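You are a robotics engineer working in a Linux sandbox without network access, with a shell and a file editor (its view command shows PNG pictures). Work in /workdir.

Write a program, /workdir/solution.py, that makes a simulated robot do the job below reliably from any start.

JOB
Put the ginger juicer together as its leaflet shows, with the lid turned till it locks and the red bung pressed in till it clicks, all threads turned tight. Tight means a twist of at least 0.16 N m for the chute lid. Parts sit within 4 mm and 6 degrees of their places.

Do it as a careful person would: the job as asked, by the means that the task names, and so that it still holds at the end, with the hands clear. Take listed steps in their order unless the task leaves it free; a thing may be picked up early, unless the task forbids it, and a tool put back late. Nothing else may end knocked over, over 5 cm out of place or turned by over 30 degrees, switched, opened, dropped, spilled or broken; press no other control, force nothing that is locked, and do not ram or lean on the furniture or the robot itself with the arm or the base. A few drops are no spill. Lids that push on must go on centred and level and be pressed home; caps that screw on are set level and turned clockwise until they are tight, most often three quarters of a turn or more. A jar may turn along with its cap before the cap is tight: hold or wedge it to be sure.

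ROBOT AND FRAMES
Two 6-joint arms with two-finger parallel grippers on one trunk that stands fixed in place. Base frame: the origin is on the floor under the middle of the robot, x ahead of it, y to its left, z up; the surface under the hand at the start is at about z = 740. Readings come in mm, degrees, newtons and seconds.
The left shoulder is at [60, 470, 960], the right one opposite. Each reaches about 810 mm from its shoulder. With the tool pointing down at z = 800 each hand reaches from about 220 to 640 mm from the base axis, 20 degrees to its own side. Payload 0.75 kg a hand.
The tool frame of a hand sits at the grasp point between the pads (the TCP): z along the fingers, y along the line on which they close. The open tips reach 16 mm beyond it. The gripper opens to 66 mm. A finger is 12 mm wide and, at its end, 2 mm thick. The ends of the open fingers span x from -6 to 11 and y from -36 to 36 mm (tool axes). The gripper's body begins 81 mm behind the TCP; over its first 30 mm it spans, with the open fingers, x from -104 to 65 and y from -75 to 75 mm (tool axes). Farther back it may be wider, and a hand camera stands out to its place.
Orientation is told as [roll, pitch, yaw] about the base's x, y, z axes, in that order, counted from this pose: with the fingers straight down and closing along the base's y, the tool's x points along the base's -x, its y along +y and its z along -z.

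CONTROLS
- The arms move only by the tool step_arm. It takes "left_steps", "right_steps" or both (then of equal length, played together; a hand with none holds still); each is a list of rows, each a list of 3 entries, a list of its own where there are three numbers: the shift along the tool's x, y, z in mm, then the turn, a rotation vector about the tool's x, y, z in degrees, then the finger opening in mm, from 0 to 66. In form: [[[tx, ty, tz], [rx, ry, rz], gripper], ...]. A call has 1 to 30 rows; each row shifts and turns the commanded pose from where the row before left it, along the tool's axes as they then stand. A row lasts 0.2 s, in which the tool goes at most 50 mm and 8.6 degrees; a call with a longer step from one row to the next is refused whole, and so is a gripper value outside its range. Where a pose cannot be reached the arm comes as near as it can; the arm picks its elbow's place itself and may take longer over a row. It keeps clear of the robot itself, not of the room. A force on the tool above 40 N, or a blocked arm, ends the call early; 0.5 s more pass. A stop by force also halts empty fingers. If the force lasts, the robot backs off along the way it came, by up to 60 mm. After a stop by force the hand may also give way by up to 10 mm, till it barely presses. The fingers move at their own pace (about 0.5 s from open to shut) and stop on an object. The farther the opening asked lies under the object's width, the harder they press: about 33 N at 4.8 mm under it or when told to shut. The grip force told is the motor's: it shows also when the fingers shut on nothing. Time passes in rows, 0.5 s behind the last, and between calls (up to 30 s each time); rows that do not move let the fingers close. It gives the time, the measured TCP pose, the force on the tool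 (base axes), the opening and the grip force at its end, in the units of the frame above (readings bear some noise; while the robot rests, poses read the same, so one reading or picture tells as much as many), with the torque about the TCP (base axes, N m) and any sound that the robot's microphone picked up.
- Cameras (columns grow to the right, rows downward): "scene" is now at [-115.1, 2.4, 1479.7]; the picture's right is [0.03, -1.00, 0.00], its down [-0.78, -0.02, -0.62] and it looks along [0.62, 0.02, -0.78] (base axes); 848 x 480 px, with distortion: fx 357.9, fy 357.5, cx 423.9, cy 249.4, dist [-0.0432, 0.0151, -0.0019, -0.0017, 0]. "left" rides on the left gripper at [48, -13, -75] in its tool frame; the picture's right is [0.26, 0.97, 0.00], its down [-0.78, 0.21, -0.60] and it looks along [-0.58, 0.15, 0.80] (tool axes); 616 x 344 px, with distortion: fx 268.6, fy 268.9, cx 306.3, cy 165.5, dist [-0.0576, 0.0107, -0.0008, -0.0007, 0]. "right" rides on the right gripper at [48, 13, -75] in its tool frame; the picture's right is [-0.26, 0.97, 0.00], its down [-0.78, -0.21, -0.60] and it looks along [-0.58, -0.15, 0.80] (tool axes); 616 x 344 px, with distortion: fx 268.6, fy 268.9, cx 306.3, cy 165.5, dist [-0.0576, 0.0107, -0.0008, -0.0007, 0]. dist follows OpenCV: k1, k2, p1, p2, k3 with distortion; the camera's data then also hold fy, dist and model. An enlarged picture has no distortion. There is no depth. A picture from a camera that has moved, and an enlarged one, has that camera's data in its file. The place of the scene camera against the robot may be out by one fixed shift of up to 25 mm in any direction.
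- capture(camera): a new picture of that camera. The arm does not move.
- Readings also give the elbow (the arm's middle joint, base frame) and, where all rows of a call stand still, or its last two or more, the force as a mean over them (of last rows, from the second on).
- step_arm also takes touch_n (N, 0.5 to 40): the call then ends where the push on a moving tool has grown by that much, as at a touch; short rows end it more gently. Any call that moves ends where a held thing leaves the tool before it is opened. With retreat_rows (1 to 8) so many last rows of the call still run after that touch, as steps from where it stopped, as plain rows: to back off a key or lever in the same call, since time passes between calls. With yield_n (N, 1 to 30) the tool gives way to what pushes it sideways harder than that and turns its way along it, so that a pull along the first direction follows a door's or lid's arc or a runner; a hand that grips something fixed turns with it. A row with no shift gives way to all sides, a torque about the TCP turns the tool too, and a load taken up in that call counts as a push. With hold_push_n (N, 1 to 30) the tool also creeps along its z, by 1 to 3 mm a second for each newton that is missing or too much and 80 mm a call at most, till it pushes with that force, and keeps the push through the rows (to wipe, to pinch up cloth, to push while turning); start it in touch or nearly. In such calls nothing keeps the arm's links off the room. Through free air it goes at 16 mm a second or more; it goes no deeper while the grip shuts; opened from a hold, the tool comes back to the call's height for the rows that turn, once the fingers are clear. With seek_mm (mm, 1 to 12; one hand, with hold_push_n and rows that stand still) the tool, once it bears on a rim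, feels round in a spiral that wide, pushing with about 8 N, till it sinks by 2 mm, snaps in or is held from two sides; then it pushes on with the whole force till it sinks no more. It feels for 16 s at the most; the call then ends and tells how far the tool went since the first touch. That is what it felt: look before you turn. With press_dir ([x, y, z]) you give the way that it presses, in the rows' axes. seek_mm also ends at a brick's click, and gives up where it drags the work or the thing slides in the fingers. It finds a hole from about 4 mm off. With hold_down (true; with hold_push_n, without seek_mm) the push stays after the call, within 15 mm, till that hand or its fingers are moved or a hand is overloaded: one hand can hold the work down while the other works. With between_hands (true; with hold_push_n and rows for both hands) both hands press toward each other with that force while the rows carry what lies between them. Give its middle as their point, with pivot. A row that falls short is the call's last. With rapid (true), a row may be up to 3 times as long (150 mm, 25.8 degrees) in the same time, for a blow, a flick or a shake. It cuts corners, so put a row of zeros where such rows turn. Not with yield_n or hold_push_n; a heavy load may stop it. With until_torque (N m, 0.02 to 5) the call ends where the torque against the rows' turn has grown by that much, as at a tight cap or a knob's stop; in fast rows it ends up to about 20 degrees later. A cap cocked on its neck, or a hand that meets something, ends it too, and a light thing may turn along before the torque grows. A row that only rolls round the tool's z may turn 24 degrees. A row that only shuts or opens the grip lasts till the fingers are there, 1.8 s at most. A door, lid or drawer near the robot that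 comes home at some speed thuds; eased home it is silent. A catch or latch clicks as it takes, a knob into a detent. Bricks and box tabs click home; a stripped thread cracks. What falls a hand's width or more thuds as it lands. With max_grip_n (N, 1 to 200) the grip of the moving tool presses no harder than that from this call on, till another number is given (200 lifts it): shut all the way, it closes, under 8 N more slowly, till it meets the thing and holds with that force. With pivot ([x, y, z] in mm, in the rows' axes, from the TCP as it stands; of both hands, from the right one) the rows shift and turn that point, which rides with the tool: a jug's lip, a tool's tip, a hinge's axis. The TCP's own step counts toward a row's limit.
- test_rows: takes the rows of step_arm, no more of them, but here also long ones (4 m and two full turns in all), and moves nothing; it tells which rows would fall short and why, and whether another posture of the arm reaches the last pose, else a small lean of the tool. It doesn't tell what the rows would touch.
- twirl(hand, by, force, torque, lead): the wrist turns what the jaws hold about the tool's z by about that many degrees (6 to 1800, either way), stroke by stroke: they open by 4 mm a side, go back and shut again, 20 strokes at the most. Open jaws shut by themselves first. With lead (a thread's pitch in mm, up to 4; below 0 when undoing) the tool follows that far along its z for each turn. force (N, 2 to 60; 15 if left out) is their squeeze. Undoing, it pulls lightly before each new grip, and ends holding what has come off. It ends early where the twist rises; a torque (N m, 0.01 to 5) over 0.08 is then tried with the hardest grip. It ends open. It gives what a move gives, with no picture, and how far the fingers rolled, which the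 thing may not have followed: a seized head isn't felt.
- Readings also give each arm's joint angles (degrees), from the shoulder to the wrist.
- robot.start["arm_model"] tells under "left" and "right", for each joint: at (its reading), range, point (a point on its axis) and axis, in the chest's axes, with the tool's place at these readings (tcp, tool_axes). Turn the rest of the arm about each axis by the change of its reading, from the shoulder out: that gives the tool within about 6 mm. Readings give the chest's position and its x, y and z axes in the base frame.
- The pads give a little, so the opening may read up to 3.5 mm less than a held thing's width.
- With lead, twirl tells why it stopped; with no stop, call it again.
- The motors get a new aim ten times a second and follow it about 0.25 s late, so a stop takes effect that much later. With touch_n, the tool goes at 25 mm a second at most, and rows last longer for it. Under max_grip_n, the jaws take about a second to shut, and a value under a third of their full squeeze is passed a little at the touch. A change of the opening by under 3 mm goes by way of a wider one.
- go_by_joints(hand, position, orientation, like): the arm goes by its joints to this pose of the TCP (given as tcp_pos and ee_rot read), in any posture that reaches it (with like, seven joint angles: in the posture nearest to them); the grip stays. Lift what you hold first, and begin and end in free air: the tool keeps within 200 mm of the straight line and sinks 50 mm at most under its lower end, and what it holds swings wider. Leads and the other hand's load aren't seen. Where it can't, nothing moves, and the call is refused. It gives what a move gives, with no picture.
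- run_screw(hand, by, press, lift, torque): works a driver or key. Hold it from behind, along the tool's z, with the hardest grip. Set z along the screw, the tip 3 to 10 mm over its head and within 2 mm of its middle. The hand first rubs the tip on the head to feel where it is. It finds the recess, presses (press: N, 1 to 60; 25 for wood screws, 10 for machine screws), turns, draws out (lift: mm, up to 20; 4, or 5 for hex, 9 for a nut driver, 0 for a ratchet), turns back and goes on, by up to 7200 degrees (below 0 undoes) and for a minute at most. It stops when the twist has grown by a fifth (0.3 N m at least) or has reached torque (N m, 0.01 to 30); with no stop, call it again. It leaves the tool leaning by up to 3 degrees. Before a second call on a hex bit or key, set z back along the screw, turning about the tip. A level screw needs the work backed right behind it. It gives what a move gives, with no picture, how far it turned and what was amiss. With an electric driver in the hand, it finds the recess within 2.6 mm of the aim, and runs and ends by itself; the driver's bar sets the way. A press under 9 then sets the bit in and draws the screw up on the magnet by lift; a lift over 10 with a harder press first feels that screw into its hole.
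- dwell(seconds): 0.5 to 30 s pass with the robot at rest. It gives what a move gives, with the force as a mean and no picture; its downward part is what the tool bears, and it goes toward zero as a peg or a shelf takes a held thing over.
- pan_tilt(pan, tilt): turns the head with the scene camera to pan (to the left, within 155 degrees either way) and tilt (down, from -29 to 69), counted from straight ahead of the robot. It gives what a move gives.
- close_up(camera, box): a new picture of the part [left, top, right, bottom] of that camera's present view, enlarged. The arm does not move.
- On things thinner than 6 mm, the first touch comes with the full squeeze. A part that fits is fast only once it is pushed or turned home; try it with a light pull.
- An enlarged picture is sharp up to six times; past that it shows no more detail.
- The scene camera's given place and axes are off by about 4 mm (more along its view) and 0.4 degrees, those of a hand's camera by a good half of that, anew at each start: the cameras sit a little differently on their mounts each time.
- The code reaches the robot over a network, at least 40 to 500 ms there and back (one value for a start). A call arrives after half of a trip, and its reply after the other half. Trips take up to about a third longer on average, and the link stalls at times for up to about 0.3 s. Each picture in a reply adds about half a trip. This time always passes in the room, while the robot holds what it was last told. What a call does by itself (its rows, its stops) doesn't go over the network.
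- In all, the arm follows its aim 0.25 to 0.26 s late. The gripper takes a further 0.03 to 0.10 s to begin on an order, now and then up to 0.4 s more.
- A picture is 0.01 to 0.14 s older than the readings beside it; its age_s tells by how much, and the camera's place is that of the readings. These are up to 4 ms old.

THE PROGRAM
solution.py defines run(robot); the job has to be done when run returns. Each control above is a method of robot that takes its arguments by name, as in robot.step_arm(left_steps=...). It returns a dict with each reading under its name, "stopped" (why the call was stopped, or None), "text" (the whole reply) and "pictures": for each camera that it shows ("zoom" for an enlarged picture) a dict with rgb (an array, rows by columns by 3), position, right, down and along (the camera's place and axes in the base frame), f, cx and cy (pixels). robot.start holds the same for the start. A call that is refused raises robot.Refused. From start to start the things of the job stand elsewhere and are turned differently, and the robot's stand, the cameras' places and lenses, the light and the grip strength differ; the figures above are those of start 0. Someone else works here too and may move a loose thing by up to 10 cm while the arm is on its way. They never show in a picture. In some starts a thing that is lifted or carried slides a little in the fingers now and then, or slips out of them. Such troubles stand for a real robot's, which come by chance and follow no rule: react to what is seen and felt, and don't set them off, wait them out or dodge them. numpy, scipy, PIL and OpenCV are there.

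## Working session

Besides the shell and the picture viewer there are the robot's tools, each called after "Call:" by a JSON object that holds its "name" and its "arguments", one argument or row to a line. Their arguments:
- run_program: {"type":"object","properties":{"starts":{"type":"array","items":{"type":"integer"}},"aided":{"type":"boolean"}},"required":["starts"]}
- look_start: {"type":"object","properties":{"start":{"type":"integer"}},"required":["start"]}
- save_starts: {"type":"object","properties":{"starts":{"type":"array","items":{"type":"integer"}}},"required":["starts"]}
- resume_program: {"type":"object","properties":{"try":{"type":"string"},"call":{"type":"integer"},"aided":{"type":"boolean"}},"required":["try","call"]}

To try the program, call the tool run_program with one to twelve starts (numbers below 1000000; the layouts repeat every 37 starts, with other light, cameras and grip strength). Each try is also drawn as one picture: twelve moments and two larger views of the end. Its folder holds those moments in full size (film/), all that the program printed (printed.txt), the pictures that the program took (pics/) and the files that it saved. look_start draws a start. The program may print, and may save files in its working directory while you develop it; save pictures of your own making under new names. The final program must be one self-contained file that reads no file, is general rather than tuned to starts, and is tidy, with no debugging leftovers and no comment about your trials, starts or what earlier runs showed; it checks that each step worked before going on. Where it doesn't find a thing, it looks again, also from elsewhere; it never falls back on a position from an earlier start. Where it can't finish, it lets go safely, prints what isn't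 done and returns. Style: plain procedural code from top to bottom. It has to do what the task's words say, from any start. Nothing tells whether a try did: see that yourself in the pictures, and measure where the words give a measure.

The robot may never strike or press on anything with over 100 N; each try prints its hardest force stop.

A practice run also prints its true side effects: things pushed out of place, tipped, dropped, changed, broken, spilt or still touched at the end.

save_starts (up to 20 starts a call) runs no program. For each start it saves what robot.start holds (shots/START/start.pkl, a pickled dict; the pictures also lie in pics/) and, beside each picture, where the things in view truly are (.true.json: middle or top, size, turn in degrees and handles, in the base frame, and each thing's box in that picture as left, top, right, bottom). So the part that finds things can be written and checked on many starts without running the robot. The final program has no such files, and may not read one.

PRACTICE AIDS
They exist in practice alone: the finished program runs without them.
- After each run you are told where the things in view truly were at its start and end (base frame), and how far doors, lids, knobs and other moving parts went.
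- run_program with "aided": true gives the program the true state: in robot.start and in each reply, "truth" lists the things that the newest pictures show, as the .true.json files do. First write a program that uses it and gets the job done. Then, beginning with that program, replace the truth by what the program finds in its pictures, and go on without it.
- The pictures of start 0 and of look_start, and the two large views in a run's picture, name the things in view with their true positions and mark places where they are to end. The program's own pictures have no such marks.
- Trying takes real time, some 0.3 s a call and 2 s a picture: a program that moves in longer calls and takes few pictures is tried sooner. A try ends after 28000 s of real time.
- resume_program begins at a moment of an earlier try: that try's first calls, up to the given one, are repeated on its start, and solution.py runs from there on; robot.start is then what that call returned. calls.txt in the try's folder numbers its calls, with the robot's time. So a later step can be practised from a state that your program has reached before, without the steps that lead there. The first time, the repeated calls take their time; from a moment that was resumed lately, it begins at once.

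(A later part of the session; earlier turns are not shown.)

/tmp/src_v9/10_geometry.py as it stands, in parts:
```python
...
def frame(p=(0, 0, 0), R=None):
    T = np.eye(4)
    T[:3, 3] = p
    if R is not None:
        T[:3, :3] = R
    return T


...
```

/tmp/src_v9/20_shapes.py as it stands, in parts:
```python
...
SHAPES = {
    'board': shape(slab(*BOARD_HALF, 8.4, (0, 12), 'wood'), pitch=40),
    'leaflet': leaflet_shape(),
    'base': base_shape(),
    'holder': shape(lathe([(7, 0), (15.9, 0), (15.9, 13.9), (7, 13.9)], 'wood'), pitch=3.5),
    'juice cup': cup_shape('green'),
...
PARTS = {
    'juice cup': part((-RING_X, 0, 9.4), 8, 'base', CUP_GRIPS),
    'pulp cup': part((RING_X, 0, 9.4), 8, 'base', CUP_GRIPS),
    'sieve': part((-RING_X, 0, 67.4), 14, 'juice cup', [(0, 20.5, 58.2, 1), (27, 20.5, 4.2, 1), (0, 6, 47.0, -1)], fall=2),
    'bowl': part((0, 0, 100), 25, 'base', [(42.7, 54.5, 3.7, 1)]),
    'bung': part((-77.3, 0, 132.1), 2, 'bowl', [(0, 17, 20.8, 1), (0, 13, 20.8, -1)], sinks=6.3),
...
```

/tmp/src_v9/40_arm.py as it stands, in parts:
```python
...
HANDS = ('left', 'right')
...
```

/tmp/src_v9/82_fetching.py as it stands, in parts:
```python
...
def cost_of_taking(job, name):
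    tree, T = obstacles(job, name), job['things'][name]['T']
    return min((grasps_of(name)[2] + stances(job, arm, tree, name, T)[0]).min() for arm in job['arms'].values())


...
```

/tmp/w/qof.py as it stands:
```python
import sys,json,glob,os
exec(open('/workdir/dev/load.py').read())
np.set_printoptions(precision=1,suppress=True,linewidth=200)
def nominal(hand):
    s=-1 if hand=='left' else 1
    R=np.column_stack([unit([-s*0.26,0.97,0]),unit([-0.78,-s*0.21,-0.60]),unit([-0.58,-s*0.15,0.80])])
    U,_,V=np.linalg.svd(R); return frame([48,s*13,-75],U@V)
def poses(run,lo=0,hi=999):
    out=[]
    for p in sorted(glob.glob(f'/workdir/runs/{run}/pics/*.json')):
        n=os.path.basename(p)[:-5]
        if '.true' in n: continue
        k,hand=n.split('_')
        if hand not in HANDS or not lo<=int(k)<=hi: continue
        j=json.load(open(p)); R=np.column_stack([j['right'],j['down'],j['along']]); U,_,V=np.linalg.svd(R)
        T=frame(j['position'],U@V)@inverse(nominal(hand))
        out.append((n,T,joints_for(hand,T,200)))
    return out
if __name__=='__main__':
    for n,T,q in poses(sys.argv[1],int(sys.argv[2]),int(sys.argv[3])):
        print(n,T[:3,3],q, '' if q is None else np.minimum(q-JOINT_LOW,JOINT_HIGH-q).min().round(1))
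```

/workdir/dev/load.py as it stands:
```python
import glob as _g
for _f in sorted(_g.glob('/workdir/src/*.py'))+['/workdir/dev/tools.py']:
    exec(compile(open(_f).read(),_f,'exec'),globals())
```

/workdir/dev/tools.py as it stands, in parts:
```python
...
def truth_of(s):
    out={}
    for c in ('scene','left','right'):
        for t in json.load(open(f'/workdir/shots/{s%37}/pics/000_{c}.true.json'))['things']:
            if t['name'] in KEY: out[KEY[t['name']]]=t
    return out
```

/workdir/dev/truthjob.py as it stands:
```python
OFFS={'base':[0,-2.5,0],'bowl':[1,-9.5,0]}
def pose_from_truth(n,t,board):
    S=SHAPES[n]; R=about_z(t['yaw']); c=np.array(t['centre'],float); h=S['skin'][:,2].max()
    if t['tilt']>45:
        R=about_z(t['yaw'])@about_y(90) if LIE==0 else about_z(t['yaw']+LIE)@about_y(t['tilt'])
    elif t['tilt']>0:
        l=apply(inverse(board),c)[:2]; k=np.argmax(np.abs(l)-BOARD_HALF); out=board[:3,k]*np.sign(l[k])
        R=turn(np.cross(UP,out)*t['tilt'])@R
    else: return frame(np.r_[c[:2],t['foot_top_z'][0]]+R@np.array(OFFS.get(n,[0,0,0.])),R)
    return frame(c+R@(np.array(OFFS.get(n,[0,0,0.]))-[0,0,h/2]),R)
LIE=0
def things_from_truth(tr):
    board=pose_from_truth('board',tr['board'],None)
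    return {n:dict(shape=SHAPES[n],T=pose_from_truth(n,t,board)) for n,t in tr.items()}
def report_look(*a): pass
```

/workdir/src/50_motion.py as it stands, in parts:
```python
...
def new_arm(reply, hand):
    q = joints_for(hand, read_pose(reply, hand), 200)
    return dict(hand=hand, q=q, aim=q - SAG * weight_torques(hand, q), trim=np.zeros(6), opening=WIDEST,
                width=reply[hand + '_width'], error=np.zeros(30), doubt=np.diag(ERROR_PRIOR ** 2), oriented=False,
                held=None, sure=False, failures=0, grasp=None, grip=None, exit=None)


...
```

Call:
{"name": "run_program", "arguments": {
  "starts": [1063,1100,1111,1112,1113,1114,1115,1116,1117,1118,1119,1120]
}}

```text
start 1063: the program ran to its end; ended at 1012 s after 464 calls; force stops 0; side effects: none; picture: runs/054_start1063/film.png
truly, at the start (base frame, mm): juicer base middle [525.0, -49.0, 816.0], turned -172.0 degrees; juice cup middle [676.0, -184.0, 768.0], turned 103.0 degrees; froth sieve middle [316.0, 4.0, 764.0], turned 48.0 degrees; pulp cup middle [473.0, -267.0, 788.0], turned 108.0 degrees; juicing bowl middle [560.0, 147.0, 783.0], turned 109.0 degrees; wiper cage middle [426.0, 235.0, 777.0], turned -89.0 degrees; strainer screen middle [317.0, 116.0, 779.0], turned 118.0 degrees; juicer auger middle [336.0, 325.0, 773.0], turned 60.0 degrees; feed hopper middle [389.0, -224.0, 768.0], turned -90.0 degrees; ginger pusher middle [448.0, -450.0, 791.0], turned -3.0 degrees; spout bung middle [356.0, -406.0, 769.0], turned -89.0 degrees; chute lid middle [550.0, -457.0, 778.0], turned -163.0 degrees; bung holder middle [356.0, -406.0, 759.0], turned -89.0 degrees; juicer prep board middle [466.0, -79.0, 746.0], turned -89.0 degrees
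truly, at the end (base frame, mm): juicer base middle [525.0, -48.0, 816.0], turned -172.0 degrees; juice cup middle [622.0, -33.0, 798.0], turned 71.0 degrees; froth sieve middle [622.0, -33.0, 832.0], turned 87.0 degrees; pulp cup middle [427.0, -58.0, 798.0], turned -144.0 degrees; juicing bowl middle [527.0, -57.0, 883.0], turned -172.0 degrees; wiper cage middle [523.0, -47.0, 882.0], turned -7.0 degrees; strainer screen middle [524.0, -47.0, 884.0], turned 100.0 degrees; juicer auger middle [524.0, -47.0, 885.0], turned -52.0 degrees; feed hopper middle [523.0, -48.0, 957.0], turned -173.0 degrees; ginger pusher middle [523.0, -47.0, 956.0], turned -54.0 degrees; spout bung middle [600.0, -36.0, 889.0], turned 8.0 degrees; chute lid middle [524.0, -48.0, 931.0], turned 145.0 degrees; bung holder middle [356.0, -406.0, 759.0], turned -89.0 degrees
The juicer is put together.

start 1100: the program ran to its end; ended at 864 s after 467 calls; force stops 0; side effects: none; picture: runs/054_start1100/film.png
truly, at the start (base frame, mm): juicer base middle [525.0, -49.0, 816.0], turned -172.0 degrees; juice cup middle [676.0, -184.0, 768.0], turned 103.0 degrees; froth sieve middle [316.0, 4.0, 764.0], turned 48.0 degrees; pulp cup middle [473.0, -267.0, 788.0], turned 108.0 degrees; juicing bowl middle [560.0, 147.0, 783.0], turned 109.0 degrees; wiper cage middle [426.0, 235.0, 777.0], turned -89.0 degrees; strainer screen middle [317.0, 116.0, 779.0], turned 118.0 degrees; juicer auger middle [336.0, 325.0, 773.0], turned 60.0 degrees; feed hopper middle [389.0, -224.0, 768.0], turned -90.0 degrees; ginger pusher middle [448.0, -450.0, 791.0], turned -3.0 degrees; spout bung middle [356.0, -406.0, 769.0], turned -89.0 degrees; chute lid middle [550.0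, -457.0, 778.0], turned -163.0 degrees; bung holder middle [356.0, -406.0, 759.0], turned -89.0 degrees; juicer prep board middle [466.0, -79.0, 746.0], turned -89.0 degrees
truly, at the end (base frame, mm): juicer base middle [525.0, -49.0, 816.0], turned -172.0 degrees; pulp cup middle [427.0, -59.0, 798.0], turned -144.0 degrees; juicing bowl middle [526.0, -57.0, 883.0], turned -171.0 degrees; wiper cage middle [524.0, -49.0, 882.0], turned -139.0 degrees; strainer screen middle [524.0, -48.0, 884.0], turned 90.0 degrees; juicer auger middle [524.0, -46.0, 885.0], turned 9.0 degrees; feed hopper middle [523.0, -48.0, 957.0], turned -173.0 degrees; ginger pusher middle [522.0, -48.0, 956.0], turned -58.0 degrees; chute lid middle [523.0, -47.0, 931.0], turned -31.0 degrees; bung holder middle [356.0, -406.0, 759.0], turned -89.0 degrees
Stepping back: the cage is not where it was
The juicer is put together.

start 1111: the program ran to its end; ended at 768 s after 410 calls; force stops 0; side effects: none; picture: runs/054_start1111/film.png
truly, at the start (base frame, mm): juicer base middle [543.0, -70.0, 816.0], turned -90.0 degrees; juice cup middle [507.0, -495.0, 776.0], turned -22.0 degrees; froth sieve middle [329.0, -67.0, 764.0], turned 126.0 degrees; pulp cup middle [397.0, -221.0, 788.0], turned -98.0 degrees; juicing bowl middle [597.0, 254.0, 783.0], turned 82.0 degrees; wiper cage middle [404.0, 330.0, 773.0], turned 69.0 degrees; strainer screen middle [365.0, 52.0, 779.0], turned 146.0 degrees; juicer auger middle [417.0, -59.0, 780.0], turned -70.0 degrees; feed hopper middle [341.0, -311.0, 768.0], turned 130.0 degrees; ginger pusher middle [631.0, -261.0, 791.0], turned 123.0 degrees; spout bung middle [365.0, -395.0, 769.0], turned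 -90.0 degrees; chute lid middle [580.0, -385.0, 778.0], turned -90.0 degrees; juicer prep board middle [480.0, -70.0, 746.0], turned -90.0 degrees; bung holder middle [365.0, -395.0, 759.0], turned -90.0 degrees
truly, at the end (base frame, mm): juicer base middle [543.0, -70.0, 816.0], turned -90.0 degrees; juice cup middle [541.0, 30.0, 798.0], turned 88.0 degrees; froth sieve middle [541.0, 30.0, 832.0], turned 142.0 degrees; pulp cup middle [541.0, -169.0, 798.0], turned -174.0 degrees; juicing bowl middle [548.0, -69.0, 883.0], turned -91.0 degrees; wiper cage middle [538.0, -69.0, 882.0], turned -60.0 degrees; strainer screen middle [539.0, -70.0, 884.0], turned 128.0 degrees; juicer auger middle [539.0, -70.0, 885.0], turned -89.0 degrees; feed hopper middle [538.0, -71.0, 957.0], turned 55.0 degrees; ginger pusher middle [537.0, -71.0, 956.0], turned 91.0 degrees; spout bung middle [539.0, 7.0, 889.0], turned 136.0 degrees; chute lid middle [538.0, -70.0, 931.0], turned 119.0 degrees; bung holder middle [365.0, -395.0, 759.0], turned -90.0 degrees
The juicer is put together.

start 1112: the program ran to its end; ended at 623 s after 378 calls; force stops 0; side effects: none; picture: runs/054_start1112/film.png
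truly, at the start (base frame, mm): juicer base middle [552.0, -24.0, 816.0], turned -54.0 degrees; juice cup middle [580.0, -243.0, 788.0], turned -91.0 degrees; froth sieve middle [459.0, -425.0, 752.0], turned -145.0 degrees; pulp cup middle [360.0, -202.0, 788.0], turned 94.0 degrees; juicing bowl middle [603.0, 246.0, 783.0], turned 6.0 degrees; wiper cage middle [421.0, 349.0, 777.0], turned -36.0 degrees; strainer screen middle [404.0, 195.0, 779.0], turned 46.0 degrees; juicer auger middle [289.0, 371.0, 773.0], turned -167.0 degrees; feed hopper middle [328.0, -30.0, 768.0], turned 110.0 degrees; ginger pusher middle [308.0, -274.0, 791.0], turned 76.0 degrees; spout bung middle [353.0, -341.0, 769.0], turned -91.0 degrees; chute lid middle [574.0, -360.0, 778.0], turned 84.0 degrees; bung holder middle [353.0, -341.0, 759.0], turned -91.0 degrees; juicer prep board middle [472.0, -17.0, 746.0], turned -91.0 degrees
truly, at the end (base frame, mm): juicer base middle [552.0, -24.0, 816.0], turned -54.0 degrees; juice cup middle [492.0, 56.0, 798.0], turned -40.0 degrees; froth sieve middle [491.0, 55.0, 832.0], turned -50.0 degrees; pulp cup middle [607.0, -106.0, 798.0], turned -10.0 degrees; juicing bowl middle [557.0, -18.0, 883.0], turned -54.0 degrees; wiper cage middle [550.0, -24.0, 882.0], turned -118.0 degrees; strainer screen middle [549.0, -24.0, 884.0], turned 138.0 degrees; juicer auger middle [550.0, -26.0, 885.0], turned -53.0 degrees; feed hopper middle [549.0, -25.0, 957.0], turned 16.0 degrees; ginger pusher middle [549.0, -24.0, 956.0], turned -168.0 degrees; spout bung middle [505.0, 38.0, 889.0], turned 80.0 degrees; chute lid middle [550.0, -25.0, 931.0], turned 18.0 degrees; bung holder middle [353.0, -341.0, 759.0], turned -91.0 degrees
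The juicer is put together.

start 1113: the program ran to its end; ended at 743 s after 442 calls; force stops 0; side effects: none; picture: runs/054_start1113/film.png
truly, at the start (base frame, mm): juicer base middle [584.0, 78.0, 816.0], turned 70.0 degrees; juice cup middle [471.0, -243.0, 788.0], turned -24.0 degrees; froth sieve middle [419.0, -112.0, 764.0], turned 70.0 degrees; pulp cup middle [425.0, 83.0, 788.0], turned 175.0 degrees; juicing bowl middle [628.0, 411.0, 783.0], turned -60.0 degrees; wiper cage middle [474.0, 475.0, 774.0], turned 100.0 degrees; strainer screen middle [322.0, 228.0, 779.0], turned 12.0 degrees; juicer auger middle [292.0, 327.0, 773.0], turned 88.0 degrees; feed hopper middle [422.0, 176.0, 768.0], turned -18.0 degrees; ginger pusher middle [335.0, -339.0, 760.0], turned -4.0 degrees; spout bung middle [365.0, -245.0, 769.0], turned -90.0 degrees; chute lid middle [594.0, -299.0, 778.0], turned 104.0 degrees; bung holder middle [365.0, -245.0, 759.0], turned -90.0 degrees; juicer prep board middle [480.0, 80.0, 746.0], turned -90.0 degrees
truly, at the end (base frame, mm): juicer base middle [584.0, 78.0, 816.0], turned 70.0 degrees; juice cup middle [553.0, -15.0, 798.0], turned 67.0 degrees; froth sieve middle [553.0, -15.0, 832.0], turned 100.0 degrees; pulp cup middle [621.0, 170.0, 798.0], turned -165.0 degrees; juicing bowl middle [575.0, 81.0, 883.0], turned 71.0 degrees; wiper cage middle [585.0, 79.0, 882.0], turned -4.0 degrees; strainer screen middle [585.0, 78.0, 884.0], turned 91.0 degrees; feed hopper middle [586.0, 78.0, 957.0], turned 62.0 degrees; ginger pusher middle [585.0, 77.0, 956.0], turned 165.0 degrees; spout bung middle [559.0, 6.0, 889.0], turned 0.0 degrees; chute lid middle [585.0, 78.0,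 931.0], turned -111.0 degrees
Stepping back: the sieve is not where it was
The juicer is put together.

start 1114: the program ran to its end; ended at 788 s after 444 calls; force stops 0; side effects: none; picture: runs/054_start1114/film.png
truly, at the start (base frame, mm): juicer base middle [600.0, 48.0, 816.0], turned -117.0 degrees; juice cup middle [640.0, -157.0, 788.0], turned -89.0 degrees; froth sieve middle [375.0, -165.0, 764.0], turned 1.0 degrees; pulp cup middle [554.0, -212.0, 788.0], turned 30.0 degrees; juicing bowl middle [628.0, 311.0, 783.0], turned -89.0 degrees; wiper cage middle [492.0, 450.0, 772.0], turned -58.0 degrees; strainer screen middle [404.0, 143.0, 779.0], turned 29.0 degrees; juicer auger middle [480.0, 316.0, 780.0], turned 158.0 degrees; feed hopper middle [392.0, -48.0, 768.0], turned 176.0 degrees; ginger pusher middle [391.0, -383.0, 760.0], turned -8.0 degrees; spout bung middle [416.0, -283.0, 769.0], turned -89.0 degrees; chute lid middle [519.0, -349.0, 776.0], turned 142.0 degrees; bung holder middle [416.0, -283.0, 759.0], turned -89.0 degrees; juicer prep board middle [527.0, 44.0, 746.0], turned -89.0 degrees
truly, at the end (base frame, mm): juicer base middle [600.0, 48.0, 816.0], turned -117.0 degrees; juice cup middle [643.0, 137.0, 798.0], turned -31.0 degrees; froth sieve middle [643.0, 137.0, 832.0], turned 9.0 degrees; pulp cup middle [554.0, -40.0, 798.0], turned 43.0 degrees; juicing bowl middle [606.0, 47.0, 883.0], turned -117.0 degrees; wiper cage middle [596.0, 51.0, 882.0], turned -175.0 degrees; strainer screen middle [596.0, 50.0, 884.0], turned -66.0 degrees; juicer auger middle [597.0, 49.0, 885.0], turned -116.0 degrees; feed hopper middle [597.0, 50.0, 957.0], turned 149.0 degrees; ginger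 pusher middle [597.0, 49.0, 956.0], turned 67.0 degrees; spout bung middle [632.0, 119.0, 889.0], turned -42.0 degrees; chute lid middle [597.0, 51.0, 931.0], turned 101.0 degrees
The juicer is put together.

start 1115: the program ran to its end; ended at 796 s after 445 calls; force stops 0; side effects: none; picture: runs/054_start1115/film.png
truly, at the start (base frame, mm): juicer base middle [621.0, 133.0, 816.0], turned -94.0 degrees; juice cup middle [464.0, -211.0, 788.0], turned -37.0 degrees; froth sieve middle [390.0, 129.0, 764.0], turned -150.0 degrees; pulp cup middle [434.0, -98.0, 788.0], turned -144.0 degrees; juicing bowl middle [654.0, 421.0, 783.0], turned -10.0 degrees; wiper cage middle [389.0, 399.0, 777.0], turned 41.0 degrees; strainer screen middle [342.0, 237.0, 779.0], turned -55.0 degrees; juicer auger middle [377.0, 525.0, 772.0], turned 16.0 degrees; feed hopper middle [418.0, 23.0, 768.0], turned -18.0 degrees; ginger pusher middle [321.0, -82.0, 791.0], turned -123.0 degrees; spout bung middle [365.0, -209.0, 769.0], turned -90.0 degrees; chute lid middle [580.0, -200.0, 778.0], turned -90.0 degrees; bung holder middle [365.0, -209.0, 759.0], turned -90.0 degrees; juicer prep board middle [481.0, 116.0, 746.0], turned -90.0 degrees
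truly, at the end (base frame, mm): juicer base middle [621.0, 133.0, 816.0], turned -94.0 degrees; juice cup middle [624.0, 232.0, 798.0], turned 85.0 degrees; froth sieve middle [624.0, 231.0, 832.0], turned -59.0 degrees; pulp cup middle [613.0, 34.0, 798.0], turned 166.0 degrees; juicing bowl middle [629.0, 134.0, 883.0], turned -94.0 degrees; wiper cage middle [619.0, 135.0, 882.0], turned -85.0 degrees; strainer screen middle [620.0, 135.0, 884.0], turned -135.0 degrees; feed hopper middle [620.0, 135.0, 957.0], turned 56.0 degrees; ginger pusher middle [619.0, 134.0, 956.0], turned -52.0 degrees; spout bung middle [625.0, 211.0, 889.0], turned 96.0 degrees; chute lid middle [619.0, 134.0, 931.0], turned 132.0 degrees
Stepping back: the juicer is not where it was
The juicer is put together.

start 1116: the program ran to its end; ended at 856 s after 483 calls; force stops 0; side effects: none; picture: runs/054_start1116/film.png
truly, at the start (base frame, mm): juicer base middle [572.0, -50.0, 816.0], turned -118.0 degrees; juice cup middle [323.0, 1.0, 788.0], turned -65.0 degrees; froth sieve middle [326.0, -252.0, 764.0], turned -88.0 degrees; pulp cup middle [450.0, -298.0, 788.0], turned 123.0 degrees; juicing bowl middle [631.0, 315.0, 783.0], turned -169.0 degrees; wiper cage middle [453.0, 365.0, 777.0], turned 52.0 degrees; strainer screen middle [333.0, 129.0, 779.0], turned -121.0 degrees; juicer auger middle [435.0, 144.0, 780.0], turned -31.0 degrees; feed hopper middle [371.0, -162.0, 768.0], turned -166.0 degrees; ginger pusher middle [342.0, -438.0, 760.0], turned 4.0 degrees; spout bung middle [364.0, -335.0, 769.0], turned -90.0 degrees; chute lid middle [552.0, -422.0, 773.0], turned -155.0 degrees; juicer prep board middle [477.0, -10.0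, 746.0], turned -90.0 degrees; bung holder middle [364.0, -335.0, 759.0], turned -90.0 degrees
truly, at the end (base frame, mm): juicer base middle [572.0, -50.0, 816.0], turned -118.0 degrees; juice cup middle [616.0, 39.0, 798.0], turned 24.0 degrees; froth sieve middle [615.0, 40.0, 832.0], turned 95.0 degrees; pulp cup middle [525.0, -136.0, 798.0], turned 55.0 degrees; juicing bowl middle [578.0, -52.0, 883.0], turned -119.0 degrees; wiper cage middle [569.0, -48.0, 882.0], turned 41.0 degrees; strainer screen middle [568.0, -49.0, 884.0], turned -137.0 degrees; juicer auger middle [570.0, -49.0, 885.0], turned -58.0 degrees; feed hopper middle [569.0, -47.0, 957.0], turned -69.0 degrees; ginger pusher middle [569.0, -47.0, 956.0], turned 146.0 degrees; spout bung middle [607.0, 20.0, 889.0], turned -13.0 degrees; chute lid middle [569.0, -48.0, 931.0], turned 118.0 degrees; bung holder middle [363.0, -336.0, 759.0], turned -90.0 degrees
The juicer is put together.

start 1117: the program ran to its end; ended at 666 s after 210 calls; force stops 0; side effects: none; picture: runs/054_start1117/film.png
truly, at the start (base frame, mm): juicer base middle [543.0, 30.0, 816.0], turned -90.0 degrees; juice cup middle [673.0, -83.0, 782.0], turned -42.0 degrees; froth sieve middle [589.0, -182.0, 764.0], turned 47.0 degrees; pulp cup middle [469.0, -203.0, 788.0], turned -76.0 degrees; juicing bowl middle [628.0, 346.0, 783.0], turned -89.0 degrees; wiper cage middle [455.0, 438.0, 772.0], turned -40.0 degrees; strainer screen middle [393.0, 50.0, 779.0], turned -21.0 degrees; juicer auger middle [295.0, 253.0, 774.0], turned -158.0 degrees; feed hopper middle [354.0, -157.0, 768.0], turned 81.0 degrees; ginger pusher middle [437.0, -129.0, 791.0], turned -173.0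 degrees; spout bung middle [365.0, -295.0, 769.0], turned -90.0 degrees; chute lid middle [589.0, -372.0, 774.0], turned -16.0 degrees; bung holder middle [365.0, -295.0, 759.0], turned -90.0 degrees; juicer prep board middle [480.0, 30.0, 746.0], turned -90.0 degrees
truly, at the end (base frame, mm): juicer base middle [543.0, 30.0, 816.0], turned -90.0 degrees; juice cup middle [693.0, -28.0, 776.0], turned -53.0 degrees; froth sieve middle [589.0, -182.0, 764.0], turned 47.0 degrees; pulp cup middle [469.0, -203.0, 788.0], turned -76.0 degrees; juicing bowl middle [628.0, 346.0, 783.0], turned -89.0 degrees; wiper cage middle [455.0, 438.0, 772.0], turned -40.0 degrees; strainer screen middle [393.0, 50.0, 779.0], turned -21.0 degrees; juicer auger middle [295.0, 253.0, 774.0], turned -158.0 degrees; feed hopper middle [354.0, -157.0, 768.0], turned 81.0 degrees; ginger pusher middle [437.0, -129.0, 791.0], turned -173.0 degrees; spout bung middle [365.0, -295.0, 769.0], turned -90.0 degrees; chute lid middle [589.0, -372.0, 774.0], turned -16.0 degrees; bung holder middle [365.0, -295.0, 759.0], turned -90.0 degrees
Stepping back: the juice cup is not where it was
Stepping back: no hand can take the juice cup to its place
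Stepping back: no hand can take the juice cup to its place
Stepping back: no hand can take the juice cup to its place
Stepping back: no hand can take the juice cup to its place
Stepping back: no hand can take the juice cup to its place
Stepping back: no hand can take the juice cup to its place
Stepping back: no hand can take the juice cup to its place
Stepping back: no hand can take the juice cup to its place
Stepping back: no hand can take the juice cup to its place
Stepping back: no hand can take the juice cup to its place
Stepping back: no hand can take the juice cup to its place
Stepping back: no hand can take the juice cup to its place
Stepping back: no hand can take the juice cup to its place
Stepping back: no hand can take the juice cup to its place
Stepping back: no hand can take the juice cup to its place
Stepping back: no hand can take the juice cup to its place
Stepping back: no hand can take the juice cup to its place
Stepping back: no hand can take the juice cup to its place
Stepping back: no hand can take the juice cup to its place
Not done: mount the juice cup, mount the pulp cup, mount the sieve, mount the bowl, mount the bung, fasten the bung, mount the cage, mount the strainer, mount the auger, mount the lid, fasten the lid, mount the hopper, mount the pusher

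start 1118: the program ran to its end; ended at 966 s after 494 calls; force stops 0; side effects: none; picture: runs/054_start1118/film.png
truly, at the start (base frame, mm): juicer base middle [609.0, 95.0, 816.0], turned -94.0 degrees; juice cup middle [420.0, -10.0, 788.0], turned -151.0 degrees; froth sieve middle [468.0, 127.0, 764.0], turned -155.0 degrees; pulp cup middle [462.0, -318.0, 776.0], turned 133.0 degrees; juicing bowl middle [509.0, 452.0, 783.0], turned 176.0 degrees; wiper cage middle [383.0, 296.0, 777.0], turned 110.0 degrees; strainer screen middle [566.0, 309.0, 779.0], turned -10.0 degrees; juicer auger middle [384.0, 196.0, 780.0], turned -108.0 degrees; feed hopper middle [508.0, -154.0, 768.0], turned -44.0 degrees; ginger pusher middle [551.0, -337.0, 779.0], turned -115.0 degrees; spout bung middle [413.0, -229.0, 769.0], turned -90.0 degrees; chute lid middle [642.0, -218.0, 778.0], turned -176.0 degrees; bung holder middle [413.0, -229.0, 759.0], turned -90.0 degrees; juicer prep board middle [529.0, 95.0, 746.0], turned -90.0 degrees
truly, at the end (base frame, mm): juicer base middle [609.0, 95.0, 816.0], turned -94.0 degrees; juice cup middle [615.0, 194.0, 798.0], turned -135.0 degrees; froth sieve middle [615.0, 193.0, 832.0], turned -149.0 degrees; pulp cup middle [600.0, -3.0, 798.0], turned 100.0 degrees; juicing bowl middle [615.0, 95.0, 883.0], turned -93.0 degrees; wiper cage middle [606.0, 96.0, 882.0], turned -175.0 degrees; strainer screen middle [606.0, 95.0, 884.0], turned -76.0 degrees; feed hopper middle [606.0, 94.0, 957.0], turned -63.0 degrees; ginger pusher middle [606.0, 94.0, 956.0], turned -121.0 degrees; spout bung middle [610.0, 172.0, 889.0], turned 42.0 degrees; chute lid middle [606.0, 95.0, 931.0],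 turned -18.0 degrees
Stepping back: the lid is not where it was
The juicer is put together.

start 1119: the program ran to its end; ended at 915 s after 251 calls; force stops 0; side effects: none; picture: runs/054_start1119/film.png
truly, at the start (base frame, mm): juicer base middle [592.0, 80.0, 816.0], turned -90.0 degrees; juice cup middle [726.0, -130.0, 782.0], turned -4.0 degrees; froth sieve middle [470.0, -106.0, 764.0], turned 34.0 degrees; pulp cup middle [367.0, -334.0, 781.0], turned 174.0 degrees; juicing bowl middle [661.0, 290.0, 783.0], turned 2.0 degrees; wiper cage middle [420.0, 139.0, 777.0], turned -65.0 degrees; strainer screen middle [420.0, 294.0, 779.0], turned 90.0 degrees; juicer auger middle [515.0, 450.0, 780.0], turned -135.0 degrees; feed hopper middle [477.0, 16.0, 768.0], turned -36.0 degrees; ginger pusher middle [502.0, -322.0, 779.0], turned 122.0 degrees; spout bung middle [415.0, -245.0, 769.0], turned -90.0 degrees; chute lid middle [621.0, -275.0, 778.0], turned -16.0 degrees; bung holder middle [415.0, -245.0, 759.0], turned -90.0 degrees; juicer prep board middle [530.0, 80.0, 746.0], turned -90.0 degrees
truly, at the end (base frame, mm): juicer base middle [592.0, 80.0, 816.0], turned -90.0 degrees; juice cup middle [838.0, -149.0, 768.0], turned -93.0 degrees; froth sieve middle [470.0, -106.0, 764.0], turned 34.0 degrees; pulp cup middle [367.0, -334.0, 781.0], turned 174.0 degrees; juicing bowl middle [661.0, 290.0, 783.0], turned 2.0 degrees; wiper cage middle [420.0, 139.0, 777.0], turned -65.0 degrees; strainer screen middle [420.0, 294.0, 779.0], turned 90.0 degrees; juicer auger middle [515.0, 450.0, 780.0], turned -135.0 degrees; feed hopper middle [477.0, 16.0, 768.0], turned -36.0 degrees; ginger pusher middle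 [502.0, -322.0, 779.0], turned 122.0 degrees; spout bung middle [415.0, -245.0, 769.0], turned -90.0 degrees; chute lid middle [621.0, -275.0, 778.0], turned -16.0 degrees
Stepping back: a move was stopped: stopped in row 10 (right hand): the held thing left the tool; the commanded pose is now the measured one
Stepping back: no hand can take the juice cup to its place
Stepping back: no hand can take the juice cup to its place
Stepping back: no hand can take the juice cup to its place
Stepping back: no hand can take the juice cup to its place
Stepping back: no hand can take the juice cup to its place
Stepping back: no hand can take the juice cup to its place
Stepping back: no hand can take the juice cup to its place
Stepping back: no hand can take the juice cup to its place
Stepping back: no hand can take the juice cup to its place
Stepping back: no hand can take the juice cup to its place
Stepping back: no hand can take the juice cup to its place
Stepping back: no hand can take the juice cup to its place
Stepping back: no hand can take the juice cup to its place
Stepping back: no hand can take the juice cup to its place
Stepping back: no hand can take the juice cup to its place
Stepping back: no hand can take the juice cup to its place
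Stepping back: no hand can take the juice cup to its place
Stepping back: no hand can take the juice cup to its place
Stepping back: no hand can take the juice cup to its place
Not done: mount the juice cup, mount the pulp cup, mount the sieve, mount the bowl, mount the bung, fasten the bung, mount the cage, mount the strainer, mount the auger, mount the lid, fasten the lid, mount the hopper, mount the pusher

start 1120: the program ran to its end; ended at 1009 s after 479 calls; force stops 0; side effects: none; picture: runs/054_start1120/film.png
truly, at the start (base frame, mm): juicer base middle [493.0, 30.0, 816.0], turned -90.0 degrees; juice cup middle [660.0, -168.0, 768.0], turned 84.0 degrees; froth sieve middle [299.0, -156.0, 764.0], turned 160.0 degrees; pulp cup middle [394.0, -193.0, 788.0], turned 180.0 degrees; juicing bowl middle [551.0, 296.0, 783.0], turned -45.0 degrees; wiper cage middle [296.0, 142.0, 777.0], turned -138.0 degrees; strainer screen middle [344.0, 24.0, 779.0], turned 100.0 degrees; juicer auger middle [245.0, 368.0, 774.0], turned 153.0 degrees; feed hopper middle [424.0, -385.0, 756.0], turned -109.0 degrees; ginger pusher middle [301.0, -67.0, 791.0], turned 23.0 degrees; spout bung middle [315.0, -295.0, 769.0], turned -90.0 degrees; chute lid middle [522.0, -260.0, 778.0], turned -5.0 degrees; bung holder middle [315.0, -295.0, 759.0], turned -90.0 degrees; juicer prep board middle [430.0, 30.0, 746.0], turned -90.0 degrees
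truly, at the end (base frame, mm): juicer base middle [493.0, 30.0, 816.0], turned -90.0 degrees; juice cup middle [491.0, 129.0, 798.0], turned 11.0 degrees; froth sieve middle [491.0, 129.0, 832.0], turned 166.0 degrees; pulp cup middle [491.0, -69.0, 798.0], turned 90.0 degrees; juicing bowl middle [499.0, 32.0, 883.0], turned -91.0 degrees; wiper cage middle [487.0, 32.0, 882.0], turned -57.0 degrees; strainer screen middle [488.0, 31.0, 884.0], turned 107.0 degrees; feed hopper middle [488.0, 31.0, 957.0], turned 26.0 degrees; ginger pusher middle [488.0, 32.0, 956.0], turned 84.0 degrees; spout bung middle [490.0, 108.0, 889.0], turned 10.0 degrees; chute lid middle [489.0, 31.0, 931.0], turned -104.0 degrees; bung holder middle [315.0, -296.0, 759.0], turned -90.0 degrees
Stepping back: there is no clear way
Stepping back: the hopper is not where it was
The juicer is put together.
```

```bash
cd /tmp/w; export OMP_NUM_THREADS=1 OPENBLAS_NUM_THREADS=1; cat > r1117.py <<'E'
exec(open('/workdir/dev/load.py').read()); exec(open('/workdir/dev/truthjob.py').read())
def say(*a): pass
np.set_printoptions(precision=0,suppress=True,linewidth=200)
st=pickle.load(open("/workdir/shots/7/start.pkl",'rb')); tr=truth_of(7)
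job=dict(things=things_from_truth(tr),arms={h:new_arm(st,h) for h in HANDS},mounted=[],tried=collections.defaultdict(list),brought=collections.defaultdict(list))
job['things'].setdefault('leaflet',dict(shape=SHAPES['leaflet'],T=frame([max(job['things']['board']['T'][0,3]+240,680),job['things']['board']['T'][1,3]+30,740])))
print(job['things']['leaflet']['T'][:3,3], job['things']['juice cup']['T'][:3,3], PARTS['juice cup']['grips'])
for p in ([693,-28,740],[690,-35,740],[685,-45,740],[680,-60,740]):
    job['things']['juice cup']['T']=frame(p)
    print(p,'all',cost_of_taking(job,'juice cup'),end=' ')
    for o in ('sieve','pulp cup','pusher','base','leaflet'):
        print(o,round(cost_of_taking(dict(job,things={k:t for k,t in job['things'].items() if k!=o}),'juice cup'),1),end=' ')
    print('bare',cost_of_taking(dict(job,things={k:t for k,t in job['things'].items() if k in('board','juice cup','leaflet')}),'juice cup'),'base only',cost_of_taking(dict(job,things={k:t for k,t in job['things'].items() if k in('board','juice cup','leaflet','base')}),'juice cup'))
E
timeout 100 python r1117.py; python qof.py 054_start1117 0 60 | cut -c1-100; python qof.py 054_start1119 0 60 | cut -c1-100
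```

```text
[720.  60. 740.] [663. -83. 747.] [(0, 58, 56.8, 1), (26.9, 67, 3.0, 1), (0, 24, 56.8, -1)]
[693, -28, 740] all inf sieve inf pulp cup inf pusher inf base inf leaflet inf bare inf base only inf
[690, -35, 740] all inf sieve inf pulp cup inf pusher inf base inf leaflet inf bare inf base only inf
[685, -45, 740] all 9.146120713022704 sieve 6.4 pulp cup 9.1 pusher 9.1 base 9.0 leaflet 9.1 bare 6.395932894549022 base only 6.395932894549022
[680, -60, 740] all 5.5856956001287426 sieve 2.2 pulp cup 5.6 pusher 5.6 base 3.4 leaflet 5.6 bare 2.2256599173235747 base only 2.2256599173235747
000_left [ 334.   115.1 1001.5] [-52.4  18.7  75.8   0.1  86.5 -52.1] 35.5
000_right [ 348.6 -230.2 1044.6] [39.7  3.6 88.6 -0.  88.7 39.5] 33.3
013_left [460.6 249.2 989.5] [-27.6  13.6  86.2  -3.   70.7  18.5] 51.3
018_right [ 459.3 -251.1  985.5] [  38.9    2.5  110.6  -38.    40.7 -117.7] 28.7
022_left [270.9 158.  990.2] [-48.8   9.4  92.8 -13.5  86.1 -53.1] 35.9
028_right [663.4 -78.7 867.9] [  35.5   60.8   36.3  -13.8   42.6 -151. ] 8.2
049_right [ 632.7 -136.5  991.7] [ 26.8  38.   56.1  16.1  45.3 156.2] 12.8
060_right [ 630.6 -135.9  990.6] [ 27.1  37.9  56.2  15.3  45.7 156.9] 12.1
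000_left [ 276.7   84.  1061.1] [-60.7  17.6  66.1  -0.   97.3 -60.5] 24.7
000_right [ 306.1 -178.5 1078.2] [49.9  5.  80.3 -0.1 95.7 49.5] 26.3
015_left [460.3 250.3 989.2] [-34.3  25.9  68.3  12.9  94.5  55.7] 27.5
020_right [370.5 -50.8 986.2] [54.2 26.7 66.7 -1.9 76.9  9.2] 42.3
024_left [379.9 249.5 987.4] [-30.4  14.6  85.9  -8.2  91.5 -30.7] 30.5
029_right [ 728.6 -146.5  858.2] [ 23.8  62.9  38.7  16.2  28.3 -11.2] 6.1
032_right [ 727.  -136.6  840.4] [ 24.3  64.2  41.2  22.8  22.3 -16. ] 4.8
040_right [ 725.1 -132.2  832.5] [ 24.8  65.5  39.5  20.4  23.3 -14.3] 3.5
044_right [ 708.2 -127.9  921.6] [ 24.9  55.9  40.3  19.1  34.7 -15.1] 13.1
```

View /workdir/runs/054_start1117/film.png

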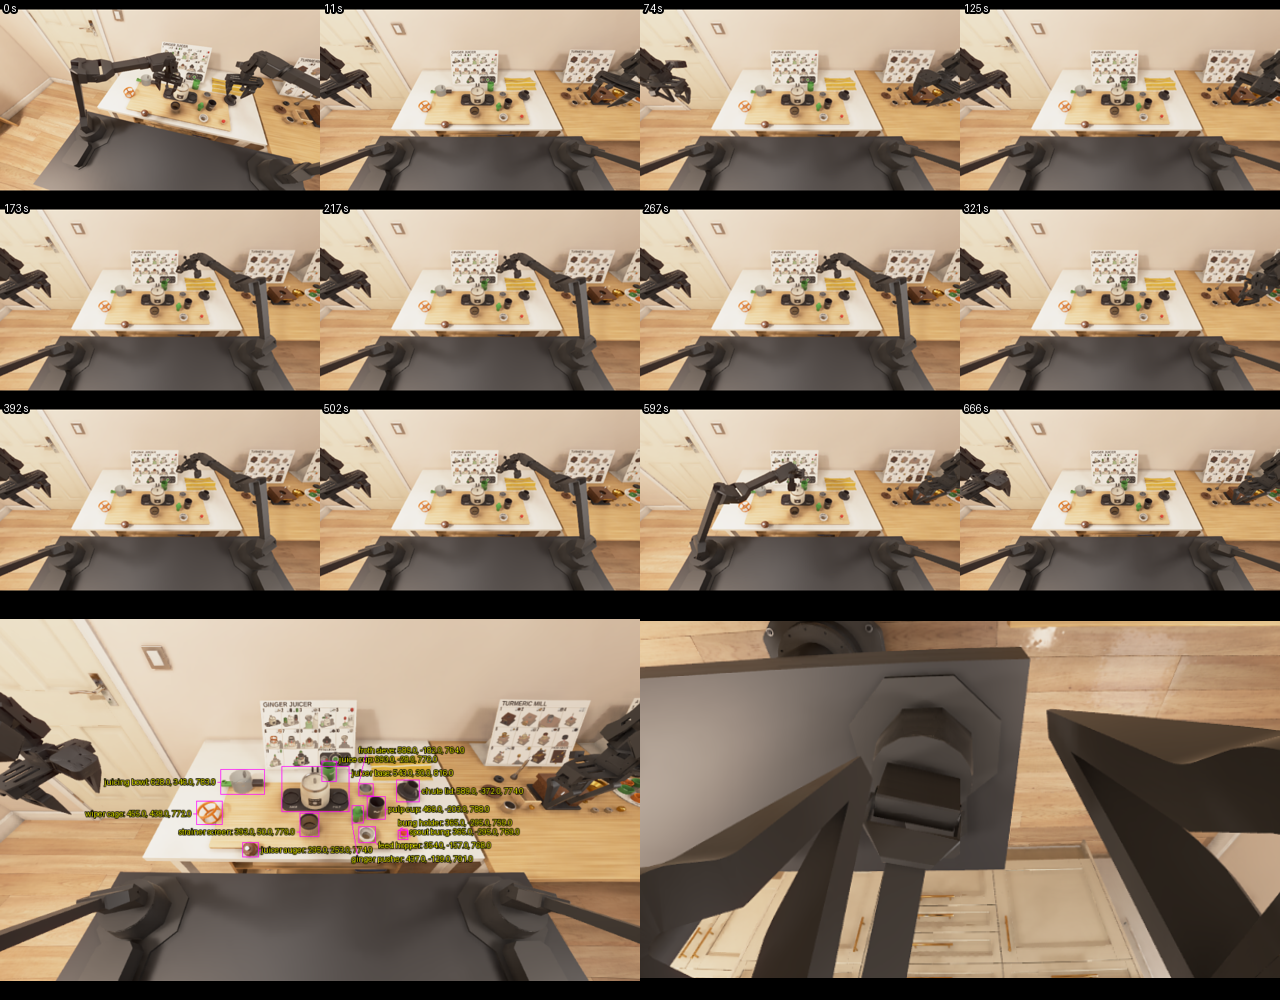

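View /workdir/runs/054_start1119/film.png

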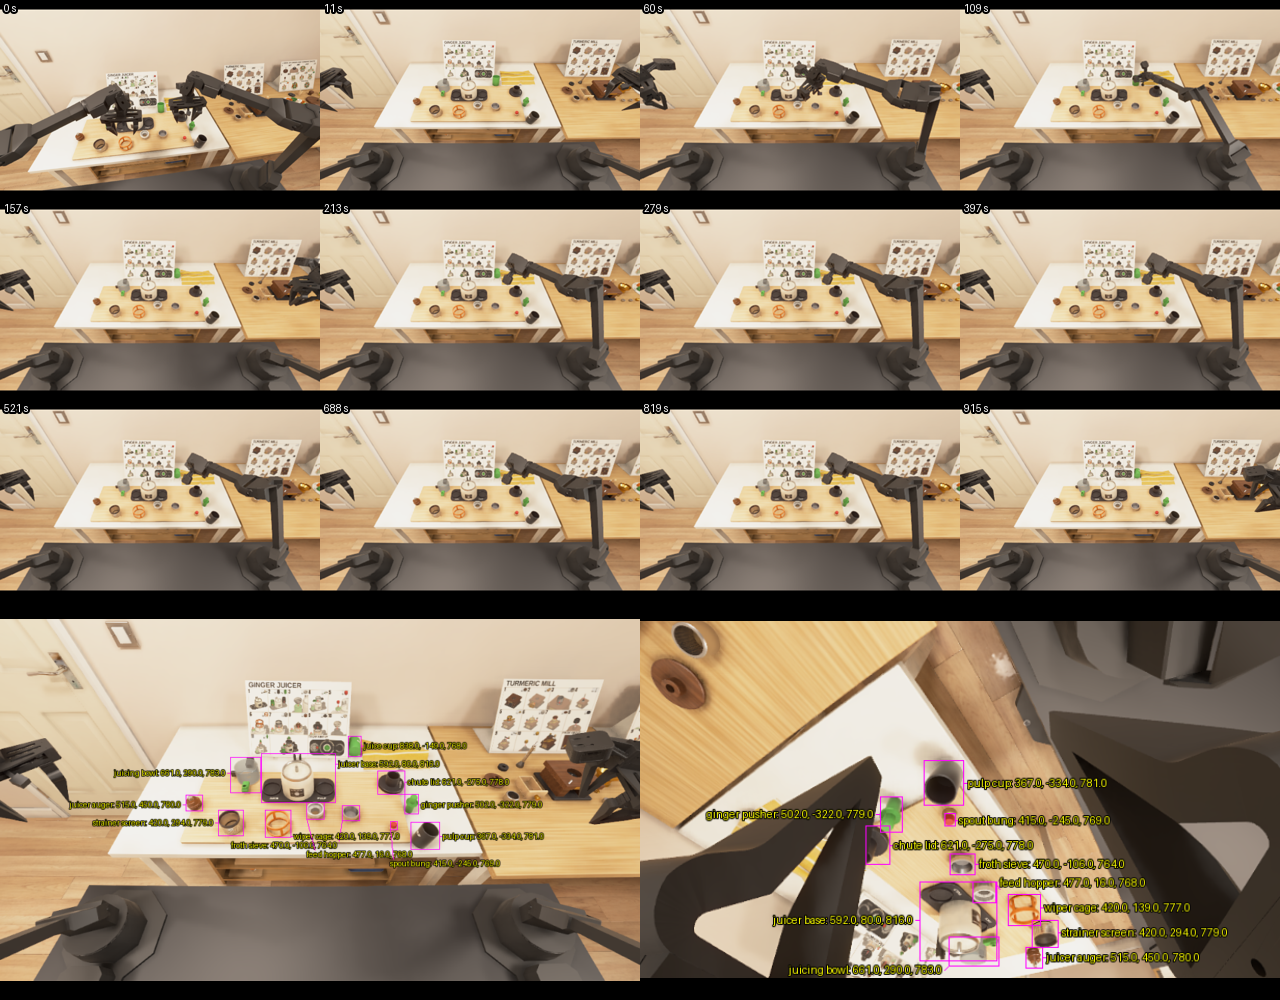

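```bash
cd /workdir; cmp solution.py /tmp/solution_v9.py && echo same; wc -l solution.py; ls src; ls runs | tail -15
```

```text
same
2463 solution.py
10_geometry.py
20_shapes.py
30_fitting.py
40_arm.py
50_motion.py
55_routes.py
60_looking.py
65_survey.py
68_finding.py
70_planning.py
80_handling.py
82_fetching.py
85_fastening.py
90_main.py
052_start1063
052_start1064
053_start1063
054_start1063
054_start1100
054_start1111
054_start1112
054_start1113
054_start1114
054_start1115
054_start1116
054_start1117
054_start1118
054_start1119
054_start1120
```

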